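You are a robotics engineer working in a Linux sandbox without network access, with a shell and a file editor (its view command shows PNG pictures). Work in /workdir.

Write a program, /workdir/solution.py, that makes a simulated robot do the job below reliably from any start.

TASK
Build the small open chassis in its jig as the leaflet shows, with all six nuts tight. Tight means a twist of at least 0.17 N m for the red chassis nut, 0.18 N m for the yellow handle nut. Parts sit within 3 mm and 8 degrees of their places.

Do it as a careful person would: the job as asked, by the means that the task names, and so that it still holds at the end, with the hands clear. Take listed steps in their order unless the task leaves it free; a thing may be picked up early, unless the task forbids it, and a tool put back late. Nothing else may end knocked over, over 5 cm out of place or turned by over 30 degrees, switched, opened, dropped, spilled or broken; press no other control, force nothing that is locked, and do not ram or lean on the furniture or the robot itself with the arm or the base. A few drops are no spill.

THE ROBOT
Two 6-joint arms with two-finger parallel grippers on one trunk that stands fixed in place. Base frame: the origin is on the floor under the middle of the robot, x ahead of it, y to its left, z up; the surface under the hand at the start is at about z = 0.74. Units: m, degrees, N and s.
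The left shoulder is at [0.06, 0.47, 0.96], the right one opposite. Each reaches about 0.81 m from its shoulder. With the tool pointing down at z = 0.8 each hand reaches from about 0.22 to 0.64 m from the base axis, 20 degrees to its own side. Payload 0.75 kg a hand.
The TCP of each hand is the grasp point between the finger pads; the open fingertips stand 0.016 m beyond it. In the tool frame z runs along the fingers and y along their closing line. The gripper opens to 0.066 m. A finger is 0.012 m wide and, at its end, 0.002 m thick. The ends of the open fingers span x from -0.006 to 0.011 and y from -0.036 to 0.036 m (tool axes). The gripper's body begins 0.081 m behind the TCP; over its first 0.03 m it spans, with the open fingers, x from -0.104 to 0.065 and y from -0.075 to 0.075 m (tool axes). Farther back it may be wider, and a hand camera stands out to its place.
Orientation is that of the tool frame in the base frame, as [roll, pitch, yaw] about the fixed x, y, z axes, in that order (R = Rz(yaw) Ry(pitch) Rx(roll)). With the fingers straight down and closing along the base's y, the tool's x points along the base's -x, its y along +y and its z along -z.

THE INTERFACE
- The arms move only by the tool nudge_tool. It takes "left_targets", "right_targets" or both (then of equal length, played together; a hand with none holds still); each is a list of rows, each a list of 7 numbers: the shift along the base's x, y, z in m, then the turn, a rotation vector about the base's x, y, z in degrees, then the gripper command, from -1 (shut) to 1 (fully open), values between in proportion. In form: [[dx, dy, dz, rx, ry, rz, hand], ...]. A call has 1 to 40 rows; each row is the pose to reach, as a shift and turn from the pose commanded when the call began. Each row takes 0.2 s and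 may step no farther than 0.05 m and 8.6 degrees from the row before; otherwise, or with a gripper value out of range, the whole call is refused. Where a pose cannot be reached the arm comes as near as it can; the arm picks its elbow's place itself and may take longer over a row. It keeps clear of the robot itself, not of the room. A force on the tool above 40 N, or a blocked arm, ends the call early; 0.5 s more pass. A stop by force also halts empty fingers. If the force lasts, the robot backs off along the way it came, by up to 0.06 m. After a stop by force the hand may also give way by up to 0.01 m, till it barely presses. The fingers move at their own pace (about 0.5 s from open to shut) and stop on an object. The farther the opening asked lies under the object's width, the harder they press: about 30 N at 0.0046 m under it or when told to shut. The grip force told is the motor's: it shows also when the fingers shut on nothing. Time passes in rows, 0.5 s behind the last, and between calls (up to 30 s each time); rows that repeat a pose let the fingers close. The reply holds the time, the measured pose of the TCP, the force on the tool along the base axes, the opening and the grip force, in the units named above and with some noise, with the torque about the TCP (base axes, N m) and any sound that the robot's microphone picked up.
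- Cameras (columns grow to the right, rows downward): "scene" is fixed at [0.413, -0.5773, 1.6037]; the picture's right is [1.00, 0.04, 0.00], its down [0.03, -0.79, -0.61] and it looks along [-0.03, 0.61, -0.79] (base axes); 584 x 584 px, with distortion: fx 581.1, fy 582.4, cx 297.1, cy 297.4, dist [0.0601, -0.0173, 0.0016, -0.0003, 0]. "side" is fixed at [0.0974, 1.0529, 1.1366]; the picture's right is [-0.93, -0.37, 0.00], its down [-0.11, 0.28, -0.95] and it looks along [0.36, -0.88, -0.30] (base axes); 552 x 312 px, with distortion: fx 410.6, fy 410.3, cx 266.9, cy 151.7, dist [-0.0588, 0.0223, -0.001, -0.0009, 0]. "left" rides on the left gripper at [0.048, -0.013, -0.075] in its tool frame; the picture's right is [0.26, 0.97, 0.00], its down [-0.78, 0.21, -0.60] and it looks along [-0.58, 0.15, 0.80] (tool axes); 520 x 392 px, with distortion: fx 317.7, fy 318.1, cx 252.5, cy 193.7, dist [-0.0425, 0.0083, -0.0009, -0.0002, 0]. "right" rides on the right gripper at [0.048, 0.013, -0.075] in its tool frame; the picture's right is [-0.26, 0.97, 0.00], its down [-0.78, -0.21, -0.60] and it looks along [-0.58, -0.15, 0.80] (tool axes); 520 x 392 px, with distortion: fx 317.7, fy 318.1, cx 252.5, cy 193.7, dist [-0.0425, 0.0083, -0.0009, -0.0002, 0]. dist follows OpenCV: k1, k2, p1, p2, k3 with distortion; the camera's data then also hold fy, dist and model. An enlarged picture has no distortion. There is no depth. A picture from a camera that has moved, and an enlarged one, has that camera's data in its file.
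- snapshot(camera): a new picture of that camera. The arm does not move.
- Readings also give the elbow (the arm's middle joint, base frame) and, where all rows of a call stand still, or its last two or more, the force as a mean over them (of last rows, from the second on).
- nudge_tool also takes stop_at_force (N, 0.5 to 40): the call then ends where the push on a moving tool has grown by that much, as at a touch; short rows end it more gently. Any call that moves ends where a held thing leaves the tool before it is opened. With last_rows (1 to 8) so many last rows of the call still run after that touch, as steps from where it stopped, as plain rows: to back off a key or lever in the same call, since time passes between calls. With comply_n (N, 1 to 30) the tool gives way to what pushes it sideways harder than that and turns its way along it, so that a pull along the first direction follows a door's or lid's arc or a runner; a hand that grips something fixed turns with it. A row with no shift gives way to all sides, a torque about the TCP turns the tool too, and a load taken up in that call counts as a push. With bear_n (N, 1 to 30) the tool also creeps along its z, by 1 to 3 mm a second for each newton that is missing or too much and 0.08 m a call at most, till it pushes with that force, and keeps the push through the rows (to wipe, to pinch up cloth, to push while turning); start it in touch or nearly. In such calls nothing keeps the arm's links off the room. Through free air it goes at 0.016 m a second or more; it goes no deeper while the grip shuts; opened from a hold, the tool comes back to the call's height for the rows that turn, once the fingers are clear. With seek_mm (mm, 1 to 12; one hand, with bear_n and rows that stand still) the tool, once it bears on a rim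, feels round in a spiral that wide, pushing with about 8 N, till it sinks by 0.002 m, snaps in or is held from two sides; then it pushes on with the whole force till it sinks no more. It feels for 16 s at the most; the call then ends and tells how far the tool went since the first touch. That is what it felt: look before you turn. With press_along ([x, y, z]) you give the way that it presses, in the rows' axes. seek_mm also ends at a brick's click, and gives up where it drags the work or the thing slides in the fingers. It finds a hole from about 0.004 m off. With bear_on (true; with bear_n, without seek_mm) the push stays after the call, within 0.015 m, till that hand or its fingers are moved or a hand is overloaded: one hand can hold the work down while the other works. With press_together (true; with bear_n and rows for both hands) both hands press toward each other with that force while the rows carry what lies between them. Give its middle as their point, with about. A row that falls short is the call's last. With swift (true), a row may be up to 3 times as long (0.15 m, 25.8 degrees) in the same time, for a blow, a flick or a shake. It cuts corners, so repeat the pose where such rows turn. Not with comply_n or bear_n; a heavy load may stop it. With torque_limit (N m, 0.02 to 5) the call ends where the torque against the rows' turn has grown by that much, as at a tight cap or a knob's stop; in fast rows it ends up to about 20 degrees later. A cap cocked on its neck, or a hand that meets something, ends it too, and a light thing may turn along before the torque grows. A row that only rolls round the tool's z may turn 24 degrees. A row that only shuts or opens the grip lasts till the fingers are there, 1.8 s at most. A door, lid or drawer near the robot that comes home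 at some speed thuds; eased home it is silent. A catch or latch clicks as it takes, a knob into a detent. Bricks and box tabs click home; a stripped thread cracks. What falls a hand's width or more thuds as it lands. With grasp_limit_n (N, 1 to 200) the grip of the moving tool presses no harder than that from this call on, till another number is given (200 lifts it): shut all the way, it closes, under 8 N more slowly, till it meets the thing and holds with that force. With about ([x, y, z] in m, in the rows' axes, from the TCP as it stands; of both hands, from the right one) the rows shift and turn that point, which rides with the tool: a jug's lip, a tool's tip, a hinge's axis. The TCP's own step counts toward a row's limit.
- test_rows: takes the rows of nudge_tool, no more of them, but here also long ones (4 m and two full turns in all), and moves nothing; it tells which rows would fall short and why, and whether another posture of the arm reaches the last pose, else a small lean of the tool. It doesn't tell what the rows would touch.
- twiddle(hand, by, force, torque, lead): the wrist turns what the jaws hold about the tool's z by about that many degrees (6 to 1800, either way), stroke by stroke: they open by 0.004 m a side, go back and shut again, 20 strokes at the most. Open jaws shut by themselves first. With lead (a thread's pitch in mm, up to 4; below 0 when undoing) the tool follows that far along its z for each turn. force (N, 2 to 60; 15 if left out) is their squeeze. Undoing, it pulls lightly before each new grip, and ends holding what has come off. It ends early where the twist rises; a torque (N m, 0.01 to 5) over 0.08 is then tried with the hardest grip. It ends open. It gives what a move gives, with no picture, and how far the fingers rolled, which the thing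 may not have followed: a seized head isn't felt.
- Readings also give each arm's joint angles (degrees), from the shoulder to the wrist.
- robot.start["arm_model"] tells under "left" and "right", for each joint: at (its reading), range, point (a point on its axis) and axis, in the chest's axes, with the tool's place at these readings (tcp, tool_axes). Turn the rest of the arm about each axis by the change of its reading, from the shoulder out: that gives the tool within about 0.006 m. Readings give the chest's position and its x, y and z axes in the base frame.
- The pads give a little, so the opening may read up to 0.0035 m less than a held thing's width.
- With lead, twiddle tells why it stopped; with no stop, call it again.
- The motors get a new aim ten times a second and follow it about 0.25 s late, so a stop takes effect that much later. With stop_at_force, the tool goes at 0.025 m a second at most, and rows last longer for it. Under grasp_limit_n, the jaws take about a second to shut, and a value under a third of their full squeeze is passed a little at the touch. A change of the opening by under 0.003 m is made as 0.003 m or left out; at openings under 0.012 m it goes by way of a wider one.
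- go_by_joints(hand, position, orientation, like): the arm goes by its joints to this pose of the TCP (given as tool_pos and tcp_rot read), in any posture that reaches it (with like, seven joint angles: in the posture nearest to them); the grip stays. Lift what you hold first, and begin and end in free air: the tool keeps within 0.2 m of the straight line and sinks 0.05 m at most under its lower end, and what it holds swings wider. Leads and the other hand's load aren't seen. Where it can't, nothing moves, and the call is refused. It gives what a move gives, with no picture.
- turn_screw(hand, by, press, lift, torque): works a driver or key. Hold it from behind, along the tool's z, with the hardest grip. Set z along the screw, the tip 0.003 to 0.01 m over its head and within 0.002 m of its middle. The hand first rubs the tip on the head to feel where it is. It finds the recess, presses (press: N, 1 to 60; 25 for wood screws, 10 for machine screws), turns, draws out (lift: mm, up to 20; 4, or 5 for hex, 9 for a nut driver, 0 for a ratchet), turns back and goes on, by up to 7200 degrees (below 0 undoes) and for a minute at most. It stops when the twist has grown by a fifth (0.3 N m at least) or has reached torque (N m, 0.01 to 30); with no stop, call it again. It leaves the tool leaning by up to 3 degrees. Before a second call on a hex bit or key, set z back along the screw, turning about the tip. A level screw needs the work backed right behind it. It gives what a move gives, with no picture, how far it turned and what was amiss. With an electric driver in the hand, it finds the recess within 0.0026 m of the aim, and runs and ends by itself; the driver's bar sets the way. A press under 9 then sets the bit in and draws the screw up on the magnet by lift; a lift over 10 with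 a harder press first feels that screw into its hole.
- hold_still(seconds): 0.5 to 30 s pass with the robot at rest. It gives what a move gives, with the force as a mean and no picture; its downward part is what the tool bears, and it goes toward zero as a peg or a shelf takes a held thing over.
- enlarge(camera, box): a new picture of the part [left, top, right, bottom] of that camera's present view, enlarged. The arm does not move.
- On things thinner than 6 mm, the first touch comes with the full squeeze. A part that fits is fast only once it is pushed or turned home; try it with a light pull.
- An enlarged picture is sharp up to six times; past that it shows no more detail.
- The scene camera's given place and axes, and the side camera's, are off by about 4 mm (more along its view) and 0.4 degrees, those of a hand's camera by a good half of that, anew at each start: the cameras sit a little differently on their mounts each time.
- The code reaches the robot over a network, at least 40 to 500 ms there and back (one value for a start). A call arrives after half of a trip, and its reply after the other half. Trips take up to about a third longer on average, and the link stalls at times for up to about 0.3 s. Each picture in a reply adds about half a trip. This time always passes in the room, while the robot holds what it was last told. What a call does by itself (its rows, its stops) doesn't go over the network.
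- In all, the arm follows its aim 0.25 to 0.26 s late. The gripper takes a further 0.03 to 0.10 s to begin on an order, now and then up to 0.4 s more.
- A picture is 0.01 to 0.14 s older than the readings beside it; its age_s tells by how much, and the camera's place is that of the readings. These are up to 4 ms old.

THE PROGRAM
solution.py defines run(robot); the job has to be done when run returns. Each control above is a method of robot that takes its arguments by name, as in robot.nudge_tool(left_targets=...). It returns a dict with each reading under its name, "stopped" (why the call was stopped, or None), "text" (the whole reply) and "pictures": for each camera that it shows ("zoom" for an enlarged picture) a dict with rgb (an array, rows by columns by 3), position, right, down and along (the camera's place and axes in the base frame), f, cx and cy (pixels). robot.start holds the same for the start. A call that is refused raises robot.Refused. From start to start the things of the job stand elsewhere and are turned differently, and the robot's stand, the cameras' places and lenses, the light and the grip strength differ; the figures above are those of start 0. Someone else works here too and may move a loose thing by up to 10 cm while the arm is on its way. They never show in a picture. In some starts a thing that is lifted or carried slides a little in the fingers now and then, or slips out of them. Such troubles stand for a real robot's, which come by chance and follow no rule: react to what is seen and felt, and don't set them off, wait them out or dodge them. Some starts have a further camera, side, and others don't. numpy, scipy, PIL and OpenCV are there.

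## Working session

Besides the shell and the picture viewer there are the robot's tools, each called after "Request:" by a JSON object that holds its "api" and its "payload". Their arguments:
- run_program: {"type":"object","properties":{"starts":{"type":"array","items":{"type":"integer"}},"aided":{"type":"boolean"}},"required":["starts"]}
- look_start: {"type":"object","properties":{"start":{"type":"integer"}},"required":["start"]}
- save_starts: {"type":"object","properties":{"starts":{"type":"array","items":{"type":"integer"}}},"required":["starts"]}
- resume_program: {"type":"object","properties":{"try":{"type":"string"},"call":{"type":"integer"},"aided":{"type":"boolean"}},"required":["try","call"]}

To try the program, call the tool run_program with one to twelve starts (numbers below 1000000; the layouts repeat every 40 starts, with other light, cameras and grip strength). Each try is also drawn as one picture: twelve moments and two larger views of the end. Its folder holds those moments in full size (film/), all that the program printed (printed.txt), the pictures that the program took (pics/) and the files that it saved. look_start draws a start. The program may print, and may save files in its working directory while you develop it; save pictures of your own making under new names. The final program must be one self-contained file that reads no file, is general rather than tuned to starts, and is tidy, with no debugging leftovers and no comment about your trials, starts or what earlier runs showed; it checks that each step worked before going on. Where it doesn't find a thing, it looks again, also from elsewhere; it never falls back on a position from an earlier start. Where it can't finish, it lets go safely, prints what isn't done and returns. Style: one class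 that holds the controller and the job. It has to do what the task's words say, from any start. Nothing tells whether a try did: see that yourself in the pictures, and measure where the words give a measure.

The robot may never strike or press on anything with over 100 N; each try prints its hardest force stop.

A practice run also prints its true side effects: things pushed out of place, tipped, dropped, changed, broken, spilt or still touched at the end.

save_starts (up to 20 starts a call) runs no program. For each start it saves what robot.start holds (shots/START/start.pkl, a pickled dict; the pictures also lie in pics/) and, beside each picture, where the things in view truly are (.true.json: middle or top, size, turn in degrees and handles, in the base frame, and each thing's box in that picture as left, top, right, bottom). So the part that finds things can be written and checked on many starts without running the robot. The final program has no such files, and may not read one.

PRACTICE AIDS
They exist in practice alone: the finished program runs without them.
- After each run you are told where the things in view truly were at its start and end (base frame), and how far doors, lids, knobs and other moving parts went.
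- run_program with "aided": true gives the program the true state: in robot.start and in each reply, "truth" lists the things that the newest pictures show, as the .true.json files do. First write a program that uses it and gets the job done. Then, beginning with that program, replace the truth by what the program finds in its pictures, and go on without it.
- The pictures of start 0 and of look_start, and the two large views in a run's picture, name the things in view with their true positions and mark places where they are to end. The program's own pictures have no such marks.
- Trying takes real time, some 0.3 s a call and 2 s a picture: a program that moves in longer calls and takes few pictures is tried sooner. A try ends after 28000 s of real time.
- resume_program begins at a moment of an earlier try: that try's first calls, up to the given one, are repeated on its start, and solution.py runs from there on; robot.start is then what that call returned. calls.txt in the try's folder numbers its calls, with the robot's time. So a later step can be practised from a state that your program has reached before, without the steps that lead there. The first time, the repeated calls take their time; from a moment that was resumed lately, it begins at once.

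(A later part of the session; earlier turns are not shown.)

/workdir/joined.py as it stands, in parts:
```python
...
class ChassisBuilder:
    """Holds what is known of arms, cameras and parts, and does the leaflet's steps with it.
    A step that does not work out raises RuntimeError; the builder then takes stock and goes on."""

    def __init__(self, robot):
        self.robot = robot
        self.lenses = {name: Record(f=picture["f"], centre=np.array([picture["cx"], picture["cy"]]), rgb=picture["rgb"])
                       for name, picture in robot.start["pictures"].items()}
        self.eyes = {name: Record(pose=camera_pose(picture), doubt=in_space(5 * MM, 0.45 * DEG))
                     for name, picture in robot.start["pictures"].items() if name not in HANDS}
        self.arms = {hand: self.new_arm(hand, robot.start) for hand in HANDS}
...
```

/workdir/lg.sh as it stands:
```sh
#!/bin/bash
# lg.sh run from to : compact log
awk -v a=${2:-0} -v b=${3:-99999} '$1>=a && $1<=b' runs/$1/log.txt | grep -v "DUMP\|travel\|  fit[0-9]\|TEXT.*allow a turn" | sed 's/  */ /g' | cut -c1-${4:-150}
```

Request:
{"api": "run_program", "payload": {"starts": [160,161,162,165,166,167,170,172,174,177,178,179]}}

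```text
start 160: the program ran to its end; ended at 3299 s after 1963 calls; force stops 0; side effects: none; picture: runs/036_start160/film.png
truly, at the start (base frame, m): chassis foot middle [0.298, 0.329, 0.773], turned -86.0 degrees; chassis foot middle [0.303, 0.027, 0.773], turned 134.0 degrees; chassis foot middle [0.352, 0.258, 0.773], turned -58.0 degrees; chassis foot middle [0.533, -0.024, 0.773], turned -162.0 degrees; long black rail middle [0.429, 0.328, 0.755], turned 1.0 degrees; black cross rail middle [0.496, 0.438, 0.791], turned 13.0 degrees; silver upright middle [0.319, 0.455, 0.77], turned -45.0 degrees; blue board carrier middle [0.495, -0.078, 0.748], turned 0.0 degrees; long black rail middle [0.462, 0.377, 0.755], turned 2.0 degrees; black cross rail middle [0.55, 0.542, 0.791], turned -21.0 degrees; silver upright middle [0.625, 0.405, 0.77], turned 64.0 degrees; blue board carrier middle [0.561, -0.189, 0.748], turned -16.0 degrees; orange carrying handle middle [0.379, -0.033, 0.758], turned 5.0 degrees; red chassis nut middle [0.315, -0.109, 0.747], turned -87.0 degrees; red chassis nut middle [0.641, -0.128, 0.747], turned 156.0 degrees; red chassis nut middle [0.386, -0.107, 0.747], turned 89.0 degrees
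truly, at the end (base frame, m): chassis foot middle [0.54, 0.24, 0.781], turned -92.0 degrees; chassis foot middle [0.54, 0.06, 0.781], turned 179.0 degrees; chassis foot middle [0.42, 0.06, 0.781], turned -1.0 degrees; chassis foot middle [0.42, 0.24, 0.781], turned -92.0 degrees; long black rail middle [0.419, 0.15, 0.778], turned -90.0 degrees; black cross rail middle [0.48, 0.06, 0.834], turned 0.0 degrees; silver upright middle [0.48, 0.24, 0.833], turned 0.0 degrees; blue board carrier middle [0.479, 0.185, 0.791], turned 180.0 degrees; long black rail middle [0.54, 0.149, 0.778], turned -90.0 degrees; black cross rail middle [0.48, 0.24, 0.834], turned 0.0 degrees; silver upright middle [0.48, 0.06, 0.833], turned 90.0 degrees; blue board carrier middle [0.48, 0.114, 0.791], turned 180.0 degrees; orange carrying handle middle [0.48, 0.15, 0.881], turned -90.0 degrees; red chassis nut middle [0.54, 0.06, 0.81], turned -103.0 degrees; red chassis nut middle [0.42, 0.24, 0.81], turned -171.0 degrees; red chassis nut middle [0.42, 0.06, 0.81], turned 76.0 degrees
The chassis is built and its six nuts are tight.
end 1963 3299.4 19 6

start 161: the program ran to its end; ended at 3792 s after 1998 calls; force stops 0; side effects: none; picture: runs/036_start161/film.png
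truly, at the start (base frame, m): chassis foot middle [0.307, 0.385, 0.773], turned -105.0 degrees; chassis foot middle [0.318, -0.036, 0.773], turned 148.0 degrees; chassis foot middle [0.315, 0.193, 0.773], turned 136.0 degrees; chassis foot middle [0.372, 0.023, 0.773], turned -156.0 degrees; long black rail middle [0.434, 0.33, 0.755], turned -171.0 degrees; black cross rail middle [0.49, 0.461, 0.791], turned -2.0 degrees; silver upright middle [0.565, 0.591, 0.77], turned 69.0 degrees; blue board carrier middle [0.491, -0.119, 0.748], turned -2.0 degrees; long black rail middle [0.457, 0.393, 0.755], turned -174.0 degrees; black cross rail middle [0.598, 0.526, 0.791], turned 8.0 degrees; silver upright middle [0.384, 0.469, 0.77], turned -13.0 degrees; blue board carrier middle [0.366, -0.147, 0.748], turned 97.0 degrees; orange carrying handle middle [0.461, -0.031, 0.758], turned 6.0 degrees; red chassis nut middle [0.478, -0.257, 0.747], turned 15.0 degrees; red chassis nut middle [0.302, -0.222, 0.747], turned -143.0 degrees; red chassis nut middle [0.318, -0.153, 0.747], turned 100.0 degrees
truly, at the end (base frame, m): chassis foot middle [0.54, 0.24, 0.781], turned -92.0 degrees; chassis foot middle [0.54, 0.06, 0.781], turned 179.0 degrees; chassis foot middle [0.42, 0.06, 0.781], turned 89.0 degrees; chassis foot middle [0.42, 0.24, 0.781], turned 178.0 degrees; long black rail middle [0.42, 0.15, 0.778], turned 90.0 degrees; black cross rail middle [0.48, 0.06, 0.834], turned -1.0 degrees; silver upright middle [0.48, 0.059, 0.833], turned 0.0 degrees; blue board carrier middle [0.479, 0.185, 0.791], turned 180.0 degrees; long black rail middle [0.539, 0.149, 0.778], turned 90.0 degrees; black cross rail middle [0.48, 0.239, 0.834], turned 0.0 degrees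; silver upright middle [0.48, 0.24, 0.833], turned 0.0 degrees; blue board carrier middle [0.479, 0.116, 0.791], turned 180.0 degrees; orange carrying handle middle [0.48, 0.15, 0.881], turned -90.0 degrees; red chassis nut middle [0.42, 0.06, 0.81], turned 54.0 degrees; red chassis nut middle [0.54, 0.24, 0.81], turned -116.0 degrees; red chassis nut middle [0.54, 0.06, 0.81], turned 76.0 degrees
1186 2196s stopped in row 3 (left hand): the held thing left the tool; the commanded pose is now the measured one
1274 2430s the hand's camera does not see the board carrier
The chassis is built and its six nuts are tight.
end 1998 3792.0 19 6

start 162: the program ran to its end; ended at 4026 s after 2091 calls; force stops 0; side effects: none; picture: runs/036_start162/film.png
truly, at the start (base frame, m): chassis foot middle [0.298, 0.116, 0.773], turned 171.0 degrees; chassis foot middle [0.306, 0.06, 0.773], turned -136.0 degrees; chassis foot middle [0.326, -0.166, 0.773], turned -121.0 degrees; chassis foot middle [0.417, -0.292, 0.773], turned 110.0 degrees; long black rail middle [0.435, 0.182, 0.755], turned 1.0 degrees; black cross rail middle [0.496, 0.301, 0.791], turned -4.0 degrees; silver upright middle [0.697, 0.244, 0.77], turned -151.0 degrees; blue board carrier middle [0.503, -0.221, 0.748], turned -7.0 degrees; long black rail middle [0.501, 0.237, 0.755], turned -8.0 degrees; black cross rail middle [0.523, 0.372, 0.791], turned -15.0 degrees; silver upright middle [0.408, 0.139, 0.77], turned -28.0 degrees; blue board carrier middle [0.537, -0.299, 0.748], turned 0.0 degrees; orange carrying handle middle [0.471, -0.154, 0.758], turned 1.0 degrees; red chassis nut middle [0.354, -0.284, 0.747], turned 84.0 degrees; red chassis nut middle [0.402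, -0.401, 0.747], turned -35.0 degrees; red chassis nut middle [0.53, -0.341, 0.747], turned -8.0 degrees
truly, at the end (base frame, m): chassis foot middle [0.54, 0.09, 0.781], turned 178.0 degrees; chassis foot middle [0.42, 0.09, 0.781], turned 178.0 degrees; chassis foot middle [0.54, -0.09, 0.781], turned 179.0 degrees; chassis foot middle [0.42, -0.09, 0.781], turned 178.0 degrees; long black rail middle [0.54, 0.0, 0.778], turned -90.0 degrees; black cross rail middle [0.481, -0.09, 0.834], turned -180.0 degrees; silver upright middle [0.481, 0.09, 0.833], turned -90.0 degrees; blue board carrier middle [0.48, 0.035, 0.791], turned 0.0 degrees; long black rail middle [0.42, 0.0, 0.778], turned 90.0 degrees; black cross rail middle [0.48, 0.09, 0.834], turned 0.0 degrees; silver upright middle [0.481, -0.09, 0.833], turned -90.0 degrees; blue board carrier middle [0.481, -0.035, 0.791], turned 0.0 degrees; orange carrying handle middle [0.48, 0.0, 0.881], turned 90.0 degrees; red chassis nut middle [0.54, 0.09, 0.81], turned 81.0 degrees; red chassis nut middle [0.42, -0.09, 0.81], turned 0.0 degrees; red chassis nut middle [0.54, -0.09, 0.81], turned 23.0 degrees
The chassis is built and its six nuts are tight.
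end 2091 4026.0 19 6

start 165: the program ran to its end; ended at 3368 s after 1989 calls; force stops 0; side effects: none; picture: runs/036_start165/film.png
truly, at the start (base frame, m): chassis foot middle [0.339, 0.255, 0.773], turned -128.0 degrees; chassis foot middle [0.303, 0.367, 0.773], turned 149.0 degrees; chassis foot middle [0.388, -0.235, 0.773], turned -70.0 degrees; chassis foot middle [0.363, 0.152, 0.773], turned 52.0 degrees; long black rail middle [0.463, 0.323, 0.755], turned 0.0 degrees; black cross rail middle [0.45, 0.453, 0.791], turned -5.0 degrees; silver upright middle [0.293, 0.449, 0.77], turned -67.0 degrees; blue board carrier middle [0.482, -0.106, 0.748], turned -5.0 degrees; long black rail middle [0.504, 0.392, 0.755], turned 1.0 degrees; black cross rail middle [0.47, 0.501, 0.791], turned -1.0 degrees; silver upright middle [0.485, 0.583, 0.77], turned 55.0 degrees; blue board carrier middle [0.666, -0.202, 0.748], turned 87.0 degrees; orange carrying handle middle [0.402, -0.037, 0.758], turned -17.0 degrees; red chassis nut middle [0.368, -0.131, 0.747], turned -22.0 degrees; red chassis nut middle [0.31, -0.158, 0.747], turned -123.0 degrees; red chassis nut middle [0.502, -0.254, 0.747], turned -176.0 degrees
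truly, at the end (base frame, m): chassis foot middle [0.42, 0.06, 0.781], turned 179.0 degrees; chassis foot middle [0.54, 0.24, 0.781], turned 178.0 degrees; chassis foot middle [0.42, 0.24, 0.781], turned -2.0 degrees; chassis foot middle [0.54, 0.06, 0.781], turned 90.0 degrees; long black rail middle [0.42, 0.149, 0.778], turned -90.0 degrees; black cross rail middle [0.48, 0.06, 0.834], turned 0.0 degrees; silver upright middle [0.481, 0.239, 0.833], turned -90.0 degrees; blue board carrier middle [0.48, 0.115, 0.791], turned 180.0 degrees; long black rail middle [0.54, 0.149, 0.778], turned -90.0 degrees; black cross rail middle [0.48, 0.24, 0.834], turned 0.0 degrees; silver upright middle [0.481, 0.059, 0.833], turned 0.0 degrees; blue board carrier middle [0.481, 0.184, 0.791], turned 180.0 degrees; orange carrying handle middle [0.481, 0.149, 0.881], turned -90.0 degrees; red chassis nut middle [0.54, 0.06, 0.81], turned 11.0 degrees; red chassis nut middle [0.54, 0.24, 0.81], turned -117.0 degrees; red chassis nut middle [0.42, 0.24, 0.81], turned -135.0 degrees
447 716s the hand's camera does not see the red nut
The chassis is built and its six nuts are tight.
end 1989 3367.7 19 6

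start 166: the program ran to its end; ended at 3696 s after 2141 calls; force stops 0; side effects: none; picture: runs/036_start166/film.png
truly, at the start (base frame, m): chassis foot middle [0.295, 0.07, 0.773], turned -55.0 degrees; chassis foot middle [0.34, 0.143, 0.773], turned -160.0 degrees; chassis foot middle [0.49, -0.149, 0.773], turned -115.0 degrees; chassis foot middle [0.539, -0.144, 0.773], turned -165.0 degrees; long black rail middle [0.462, 0.287, 0.755], turned -1.0 degrees; black cross rail middle [0.438, 0.398, 0.791], turned -2.0 degrees; silver upright middle [0.286, 0.21, 0.77], turned -16.0 degrees; blue board carrier middle [0.462, -0.072, 0.748], turned -8.0 degrees; long black rail middle [0.402, 0.332, 0.755], turned 5.0 degrees; black cross rail middle [0.393, 0.49, 0.791], turned -13.0 degrees; silver upright middle [0.308, 0.389, 0.77], turned -177.0 degrees; blue board carrier middle [0.444, -0.256, 0.748], turned -178.0 degrees; orange carrying handle middle [0.34, 0.003, 0.758], turned 89.0 degrees; red chassis nut middle [0.438, -0.156, 0.747], turned -124.0 degrees; red chassis nut middle [0.33, -0.207, 0.747], turned 163.0 degrees; red chassis nut middle [0.642, -0.228, 0.747], turned 95.0 degrees
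truly, at the end (base frame, m): chassis foot middle [0.54, 0.01, 0.781], turned 0.0 degrees; chassis foot middle [0.42, 0.01, 0.781], turned 178.0 degrees; chassis foot middle [0.42, 0.19, 0.781], turned -2.0 degrees; chassis foot middle [0.54, 0.19, 0.781], turned -92.0 degrees; long black rail middle [0.54, 0.099, 0.778], turned -90.0 degrees; black cross rail middle [0.479, 0.009, 0.834], turned 0.0 degrees; silver upright middle [0.48, 0.01, 0.833], turned 0.0 degrees; blue board carrier middle [0.481, 0.064, 0.791], turned 0.0 degrees; long black rail middle [0.42, 0.099, 0.778], turned -90.0 degrees; black cross rail middle [0.48, 0.189, 0.834], turned 0.0 degrees; silver upright middle [0.48, 0.189, 0.833], turned 180.0 degrees; blue board carrier middle [0.479, 0.135, 0.791], turned 0.0 degrees; orange carrying handle middle [0.48, 0.099, 0.881], turned 90.0 degrees; red chassis nut middle [0.42, 0.01, 0.81], turned -128.0 degrees; red chassis nut middle [0.54, 0.19, 0.81], turned -154.0 degrees; red chassis nut middle [0.54, 0.01, 0.81], turned 115.0 degrees
The chassis is built and its six nuts are tight.
end 2141 3695.9 19 6

start 167: the program ran to its end; ended at 4387 s after 2249 calls; force stops 0; side effects: none; picture: runs/036_start167/film.png
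truly, at the start (base frame, m): chassis foot middle [0.479, 0.255, 0.773], turned 34.0 degrees; chassis foot middle [0.311, 0.329, 0.773], turned -6.0 degrees; chassis foot middle [0.531, -0.331, 0.773], turned -115.0 degrees; chassis foot middle [0.316, -0.042, 0.773], turned 11.0 degrees; long black rail middle [0.374, 0.107, 0.755], turned 18.0 degrees; black cross rail middle [0.633, 0.24, 0.791], turned 7.0 degrees; silver upright middle [0.416, 0.303, 0.77], turned 53.0 degrees; blue board carrier middle [0.443, -0.27, 0.748], turned -8.0 degrees; long black rail middle [0.437, 0.176, 0.755], turned -1.0 degrees; black cross rail middle [0.62, 0.319, 0.791], turned -30.0 degrees; silver upright middle [0.345, 0.24, 0.77], turned 25.0 degrees; blue board carrier middle [0.504, -0.451, 0.748], turned -101.0 degrees; orange carrying handle middle [0.46, -0.222, 0.758], turned 0.0 degrees; red chassis nut middle [0.308, -0.122, 0.747], turned 15.0 degrees; red chassis nut middle [0.323, -0.304, 0.747], turned 49.0 degrees; red chassis nut middle [0.645, -0.343, 0.747], turned 92.0 degrees
truly, at the end (base frame, m): chassis foot middle [0.54, 0.04, 0.781], turned 0.0 degrees; chassis foot middle [0.42, 0.04, 0.781], turned -92.0 degrees; chassis foot middle [0.42, -0.14, 0.781], turned -92.0 degrees; chassis foot middle [0.54, -0.14, 0.781], turned -92.0 degrees; long black rail middle [0.54, -0.051, 0.778], turned 90.0 degrees; black cross rail middle [0.481, -0.14, 0.834], turned 180.0 degrees; silver upright middle [0.48, -0.139, 0.833], turned 0.0 degrees; blue board carrier middle [0.48, -0.015, 0.791], turned -1.0 degrees; long black rail middle [0.42, -0.05, 0.778], turned -90.0 degrees; black cross rail middle [0.48, 0.039, 0.834], turned 0.0 degrees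; silver upright middle [0.479, 0.039, 0.833], turned 0.0 degrees; blue board carrier middle [0.481, -0.085, 0.791], turned 180.0 degrees; orange carrying handle middle [0.481, -0.05, 0.881], turned 90.0 degrees; red chassis nut middle [0.54, 0.04, 0.81], turned -17.0 degrees; red chassis nut middle [0.42, -0.14, 0.81], turned 21.0 degrees; red chassis nut middle [0.42, 0.04, 0.81], turned 114.0 degrees
263 568s the hand's camera does not see the long rail
2211 4309s the yellow nut has not come tight
The chassis is built and its six nuts are tight.
end 2249 4387.2 19 6

start 170: the program ran to its end; ended at 2868 s after 1658 calls; force stops 0; side effects: none; picture: runs/036_start170/film.png
truly, at the start (base frame, m): chassis foot middle [0.328, 0.405, 0.773], turned -133.0 degrees; chassis foot middle [0.261, 0.15, 0.773], turned 6.0 degrees; chassis foot middle [0.253, -0.162, 0.773], turned -170.0 degrees; chassis foot middle [0.311, -0.158, 0.773], turned -24.0 degrees; long black rail middle [0.386, 0.286, 0.755], turned -3.0 degrees; black cross rail middle [0.512, 0.391, 0.791], turned 0.0 degrees; silver upright middle [0.23, 0.391, 0.77], turned 61.0 degrees; blue board carrier middle [0.434, -0.13, 0.748], turned -5.0 degrees; long black rail middle [0.408, 0.342, 0.755], turned 3.0 degrees; black cross rail middle [0.465, 0.452, 0.791], turned 2.0 degrees; silver upright middle [0.352, 0.571, 0.77], turned 77.0 degrees; blue board carrier middle [0.461, -0.189, 0.748], turned 11.0 degrees; orange carrying handle middle [0.333, -0.028, 0.758], turned 169.0 degrees; red chassis nut middle [0.45, -0.303, 0.747], turned 113.0 degrees; red chassis nut middle [0.399, -0.276, 0.747], turned 20.0 degrees; red chassis nut middle [0.634, -0.161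, 0.747], turned 40.0 degrees
truly, at the end (base frame, m): chassis foot middle [0.37, 0.01, 0.781], turned 179.0 degrees; chassis foot middle [0.49, 0.01, 0.781], turned -1.0 degrees; chassis foot middle [0.49, 0.19, 0.782], turned -91.0 degrees; chassis foot middle [0.37, 0.19, 0.781], turned 88.0 degrees; long black rail middle [0.369, 0.1, 0.778], turned -90.0 degrees; black cross rail middle [0.43, 0.189, 0.834], turned 0.0 degrees; silver upright middle [0.23, 0.391, 0.77], turned 61.0 degrees; blue board carrier middle [0.434, -0.13, 0.748], turned -5.0 degrees; long black rail middle [0.489, 0.099, 0.778], turned -90.0 degrees; black cross rail middle [0.43, 0.01, 0.834], turned 0.0 degrees; silver upright middle [0.352, 0.571, 0.77], turned 77.0 degrees; blue board carrier middle [0.461, -0.189, 0.748], turned 11.0 degrees; orange carrying handle middle [0.333, -0.028, 0.758], turned 169.0 degrees; red chassis nut middle [0.37, 0.01, 0.81], turned 126.0 degrees; red chassis nut middle [0.49, 0.19, 0.81], turned 60.0 degrees; red chassis nut middle [0.37, 0.19, 0.812], turned 137.0 degrees
205 409s the fingers did not close on the foot
224 496s the foot is not where it was
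1243 2161s the cameras do not see the red nut where it should be
1458 2506s the red nut has not come tight
1526 2624s the red nut has not come tight
1560 2693s the red nut has not come tight
1594 2763s the red nut has not come tight
1626 2815s the red nut has not come tight
1658 2867s the red nut has not come tight
stopped early
end 1658 2867.2 12 3

start 172: the program ran to its end; ended at 4411 s after 2483 calls; force stops 0; side effects: none; picture: runs/036_start172/film.png
truly, at the start (base frame, m): chassis foot middle [0.347, 0.054, 0.773], turned 24.0 degrees; chassis foot middle [0.494, -0.126, 0.773], turned 40.0 degrees; chassis foot middle [0.344, -0.201, 0.773], turned -118.0 degrees; chassis foot middle [0.346, -0.063, 0.773], turned 67.0 degrees; long black rail middle [0.512, 0.262, 0.755], turned -5.0 degrees; black cross rail middle [0.477, 0.395, 0.791], turned -10.0 degrees; silver upright middle [0.361, 0.525, 0.77], turned -91.0 degrees; blue board carrier middle [0.687, -0.205, 0.748], turned 81.0 degrees; long black rail middle [0.473, 0.326, 0.755], turned -8.0 degrees; black cross rail middle [0.517, 0.472, 0.791], turned -11.0 degrees; silver upright middle [0.641, 0.36, 0.77], turned 40.0 degrees; blue board carrier middle [0.509, -0.24, 0.748], turned -93.0 degrees; orange carrying handle middle [0.509, -0.076, 0.758], turned -3.0 degrees; red chassis nut middle [0.414, -0.241, 0.747], turned 92.0 degrees; red chassis nut middle [0.491, -0.391, 0.747], turned 153.0 degrees; red chassis nut middle [0.45, -0.183, 0.747], turned 137.0 degrees
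truly, at the end (base frame, m): chassis foot middle [0.47, 0.01, 0.781], turned 0.0 degrees; chassis foot middle [0.47, 0.19, 0.781], turned 89.0 degrees; chassis foot middle [0.59, 0.19, 0.781], turned -91.0 degrees; chassis foot middle [0.59, 0.01, 0.781], turned 89.0 degrees; long black rail middle [0.589, 0.099, 0.778], turned -90.0 degrees; black cross rail middle [0.53, 0.189, 0.834], turned 0.0 degrees; silver upright middle [0.53, 0.19, 0.833], turned -90.0 degrees; blue board carrier middle [0.53, 0.134, 0.791], turned -180.0 degrees; long black rail middle [0.47, 0.099, 0.778], turned -90.0 degrees; black cross rail middle [0.53, 0.009, 0.834], turned 0.0 degrees; silver upright middle [0.53, 0.008, 0.833], turned 90.0 degrees; blue board carrier middle [0.53, 0.064, 0.791], turned -1.0 degrees; orange carrying handle middle [0.531, 0.099, 0.881], turned 90.0 degrees; red chassis nut middle [0.59, 0.19, 0.81], turned 138.0 degrees; red chassis nut middle [0.47, 0.01, 0.81], turned 172.0 degrees; red chassis nut middle [0.59, 0.01, 0.81], turned -146.0 degrees
The chassis is built and its six nuts are tight.
end 2483 4410.5 19 6

start 174: the program ran to its end; ended at 3364 s after 2052 calls; force stops 0; side effects: none; picture: runs/036_start174/film.png
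truly, at the start (base frame, m): chassis foot middle [0.287, -0.023, 0.773], turned 130.0 degrees; chassis foot middle [0.32, -0.084, 0.773], turned -96.0 degrees; chassis foot middle [0.302, 0.031, 0.773], turned -87.0 degrees; chassis foot middle [0.319, -0.164, 0.773], turned 107.0 degrees; long black rail middle [0.553, 0.502, 0.755], turned 168.0 degrees; black cross rail middle [0.527, 0.33, 0.791], turned 5.0 degrees; silver upright middle [0.278, 0.205, 0.77], turned -38.0 degrees; blue board carrier middle [0.643, -0.276, 0.748], turned -11.0 degrees; long black rail middle [0.4, 0.266, 0.755], turned 7.0 degrees; black cross rail middle [0.338, 0.421, 0.791], turned -33.0 degrees; silver upright middle [0.26, 0.064, 0.77], turned 21.0 degrees; blue board carrier middle [0.438, -0.352, 0.748], turned -168.0 degrees; orange carrying handle middle [0.41, -0.122, 0.758], turned 0.0 degrees; red chassis nut middle [0.425, -0.281, 0.747], turned 176.0 degrees; red chassis nut middle [0.245, -0.291, 0.747], turned -139.0 degrees; red chassis nut middle [0.515, -0.219, 0.747], turned -85.0 degrees
truly, at the end (base frame, m): chassis foot middle [0.49, -0.04, 0.781], turned 88.0 degrees; chassis foot middle [0.37, 0.14, 0.781], turned -92.0 degrees; chassis foot middle [0.49, 0.14, 0.781], turned -2.0 degrees; chassis foot middle [0.37, -0.04, 0.781], turned 180.0 degrees; long black rail middle [0.491, 0.049, 0.778], turned 90.0 degrees; black cross rail middle [0.431, -0.04, 0.834], turned 0.0 degrees; silver upright middle [0.431, 0.14, 0.833], turned 0.0 degrees; blue board carrier middle [0.43, 0.015, 0.791], turned 0.0 degrees; long black rail middle [0.371, 0.05, 0.778], turned -90.0 degrees; black cross rail middle [0.43, 0.14, 0.834], turned 0.0 degrees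; silver upright middle [0.431, -0.039, 0.833], turned 0.0 degrees; blue board carrier middle [0.43, 0.084, 0.791], turned 0.0 degrees; orange carrying handle middle [0.431, 0.05, 0.881], turned 90.0 degrees; red chassis nut middle [0.49, -0.04, 0.81], turned -176.0 degrees; red chassis nut middle [0.37, -0.04, 0.81], turned -125.0 degrees; red chassis nut middle [0.37, 0.14, 0.81], turned -42.0 degrees
The chassis is built and its six nuts are tight.
end 2052 3363.6 19 6

start 177: the program ran to its end; ended at 4385 s after 2558 calls; force stops 0; side effects: none; picture: runs/036_start177/film.png
truly, at the start (base frame, m): chassis foot middle [0.404, 0.142, 0.773], turned -51.0 degrees; chassis foot middle [0.344, 0.141, 0.773], turned 159.0 degrees; chassis foot middle [0.402, 0.026, 0.773], turned 146.0 degrees; chassis foot middle [0.619, -0.05, 0.773], turned 177.0 degrees; long black rail middle [0.509, 0.337, 0.755], turned -2.0 degrees; black cross rail middle [0.651, 0.452, 0.791], turned -5.0 degrees; silver upright middle [0.436, 0.458, 0.77], turned 142.0 degrees; blue board carrier middle [0.524, -0.102, 0.748], turned 2.0 degrees; long black rail middle [0.552, 0.393, 0.755], turned -3.0 degrees; black cross rail middle [0.63, 0.538, 0.791], turned 4.0 degrees; silver upright middle [0.36, 0.236, 0.77], turned -48.0 degrees; blue board carrier middle [0.485, -0.301, 0.748], turned 135.0 degrees; orange carrying handle middle [0.443, -0.042, 0.758], turned -177.0 degrees; red chassis nut middle [0.378, -0.28, 0.747], turned 99.0 degrees; red chassis nut middle [0.455, -0.183, 0.747], turned -82.0 degrees; red chassis nut middle [0.644, -0.149, 0.747], turned -144.0 degrees
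truly, at the end (base frame, m): chassis foot middle [0.59, 0.06, 0.781], turned -92.0 degrees; chassis foot middle [0.47, 0.06, 0.781], turned 178.0 degrees; chassis foot middle [0.59, 0.24, 0.781], turned 178.0 degrees; chassis foot middle [0.47, 0.24, 0.781], turned -92.0 degrees; long black rail middle [0.469, 0.15, 0.778], turned -90.0 degrees; black cross rail middle [0.53, 0.06, 0.834], turned -1.0 degrees; silver upright middle [0.53, 0.059, 0.833], turned 180.0 degrees; blue board carrier middle [0.53, 0.114, 0.791], turned 179.0 degrees; long black rail middle [0.59, 0.149, 0.778], turned -90.0 degrees; black cross rail middle [0.53, 0.239, 0.834], turned 0.0 degrees; silver upright middle [0.53, 0.238, 0.833], turned 0.0 degrees; blue board carrier middle [0.53, 0.184, 0.791], turned 0.0 degrees; orange carrying handle middle [0.531, 0.149, 0.881], turned 90.0 degrees; red chassis nut middle [0.59, 0.24, 0.81], turned -163.0 degrees; red chassis nut middle [0.59, 0.06, 0.81], turned -109.0 degrees; red chassis nut middle [0.47, 0.24, 0.81], turned -109.0 degrees
120 307s the foot does not go down onto its seat
585 960s the fingers did not close on the red nut
The chassis is built and its six nuts are tight.
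end 2558 4384.9 19 6

start 178: the program ran to its end; ended at 3474 s after 1880 calls; force stops 0; side effects: none; picture: runs/036_start178/film.png
truly, at the start (base frame, m): chassis foot middle [0.252, 0.027, 0.773], turned 82.0 degrees; chassis foot middle [0.299, -0.054, 0.773], turned -164.0 degrees; chassis foot middle [0.336, -0.274, 0.773], turned -37.0 degrees; chassis foot middle [0.255, -0.12, 0.773], turned -77.0 degrees; long black rail middle [0.316, 0.226, 0.755], turned 24.0 degrees; black cross rail middle [0.415, 0.326, 0.791], turned 3.0 degrees; silver upright middle [0.462, 0.261, 0.77], turned 70.0 degrees; blue board carrier middle [0.381, -0.195, 0.748], turned -7.0 degrees; long black rail middle [0.399, 0.483, 0.755], turned 161.0 degrees; black cross rail middle [0.557, 0.391, 0.791], turned 13.0 degrees; silver upright middle [0.41, 0.373, 0.77], turned 124.0 degrees; blue board carrier middle [0.562, -0.378, 0.748], turned 102.0 degrees; orange carrying handle middle [0.401, -0.13, 0.758], turned 1.0 degrees; red chassis nut middle [0.317, -0.428, 0.747], turned 61.0 degrees; red chassis nut middle [0.659, -0.19, 0.747], turned -1.0 degrees; red chassis nut middle [0.395, -0.248, 0.747], turned 96.0 degrees
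truly, at the end (base frame, m): chassis foot middle [0.49, 0.14, 0.781], turned 88.0 degrees; chassis foot middle [0.49, -0.04, 0.781], turned 178.0 degrees; chassis foot middle [0.37, 0.14, 0.781], turned -2.0 degrees; chassis foot middle [0.37, -0.04, 0.781], turned -2.0 degrees; long black rail middle [0.371, 0.05, 0.778], turned -90.0 degrees; black cross rail middle [0.431, 0.139, 0.834], turned 0.0 degrees; silver upright middle [0.43, 0.139, 0.833], turned 90.0 degrees; blue board carrier middle [0.431, 0.015, 0.791], turned 0.0 degrees; long black rail middle [0.49, 0.049, 0.778], turned 90.0 degrees; black cross rail middle [0.431, -0.04, 0.834], turned 0.0 degrees; silver upright middle [0.431, -0.041, 0.833], turned 90.0 degrees; blue board carrier middle [0.431, 0.085, 0.791], turned 180.0 degrees; orange carrying handle middle [0.432, 0.05, 0.881], turned 90.0 degrees; red chassis nut middle [0.49, 0.14, 0.81], turned 94.0 degrees; red chassis nut middle [0.37, 0.14, 0.81], turned -28.0 degrees; red chassis nut middle [0.49, -0.04, 0.81], turned 111.0 degrees
57 175s stopped in row 5 (right hand): the held thing left the tool; the commanded pose is now the measured one
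257 548s the foot has left the left hand
369 760s stopped in row 5 (left hand): the held thing left the tool; the commanded pose is now the measured one
The chassis is built and its six nuts are tight.
end 1880 3473.7 19 6

start 179: the program ran to its end; ended at 4701 s after 2629 calls; force stops 0; side effects: none; picture: runs/036_start179/film.png
truly, at the start (base frame, m): chassis foot middle [0.398, 0.115, 0.773], turned -169.0 degrees; chassis foot middle [0.396, -0.02, 0.773], turned 19.0 degrees; chassis foot middle [0.338, 0.183, 0.773], turned -166.0 degrees; chassis foot middle [0.406, 0.046, 0.773], turned -72.0 degrees; long black rail middle [0.448, 0.251, 0.755], turned -8.0 degrees; black cross rail middle [0.607, 0.321, 0.791], turned -9.0 degrees; silver upright middle [0.567, 0.533, 0.77], turned -64.0 degrees; blue board carrier middle [0.732, -0.294, 0.748], turned -88.0 degrees; long black rail middle [0.432, 0.44, 0.755], turned 179.0 degrees; black cross rail middle [0.602, 0.372, 0.791], turned 2.0 degrees; silver upright middle [0.711, 0.38, 0.77], turned -50.0 degrees; blue board carrier middle [0.496, -0.381, 0.748], turned 118.0 degrees; orange carrying handle middle [0.477, -0.122, 0.758], turned 8.0 degrees; red chassis nut middle [0.377, -0.355, 0.747], turned -148.0 degrees; red chassis nut middle [0.524, -0.211, 0.747], turned -130.0 degrees; red chassis nut middle [0.526, -0.277, 0.747], turned 178.0 degrees
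truly, at the end (base frame, m): chassis foot middle [0.59, -0.04, 0.781], turned 179.0 degrees; chassis foot middle [0.59, 0.14, 0.781], turned 89.0 degrees; chassis foot middle [0.47, 0.14, 0.781], turned -92.0 degrees; chassis foot middle [0.47, -0.04, 0.781], turned -1.0 degrees; long black rail middle [0.59, 0.05, 0.778], turned -90.0 degrees; black cross rail middle [0.531, -0.04, 0.834], turned -180.0 degrees; silver upright middle [0.531, -0.04, 0.833], turned 90.0 degrees; blue board carrier middle [0.53, 0.085, 0.791], turned 0.0 degrees; long black rail middle [0.471, 0.049, 0.778], turned 90.0 degrees; black cross rail middle [0.53, 0.139, 0.834], turned 0.0 degrees; silver upright middle [0.53, 0.139, 0.833], turned -1.0 degrees; blue board carrier middle [0.53, 0.015, 0.791], turned 0.0 degrees; orange carrying handle middle [0.53, 0.05, 0.881], turned 90.0 degrees; red chassis nut middle [0.59, 0.14, 0.81], turned -117.0 degrees; red chassis nut middle [0.59, -0.04, 0.81], turned -149.0 degrees; red chassis nut middle [0.47, -0.04, 0.81], turned 165.0 degrees
317 577s the hand's camera does not see the long rail
540 967s the cameras do not see the red nut where it should be
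stopped early
end 2629 4700.4 19 5
```

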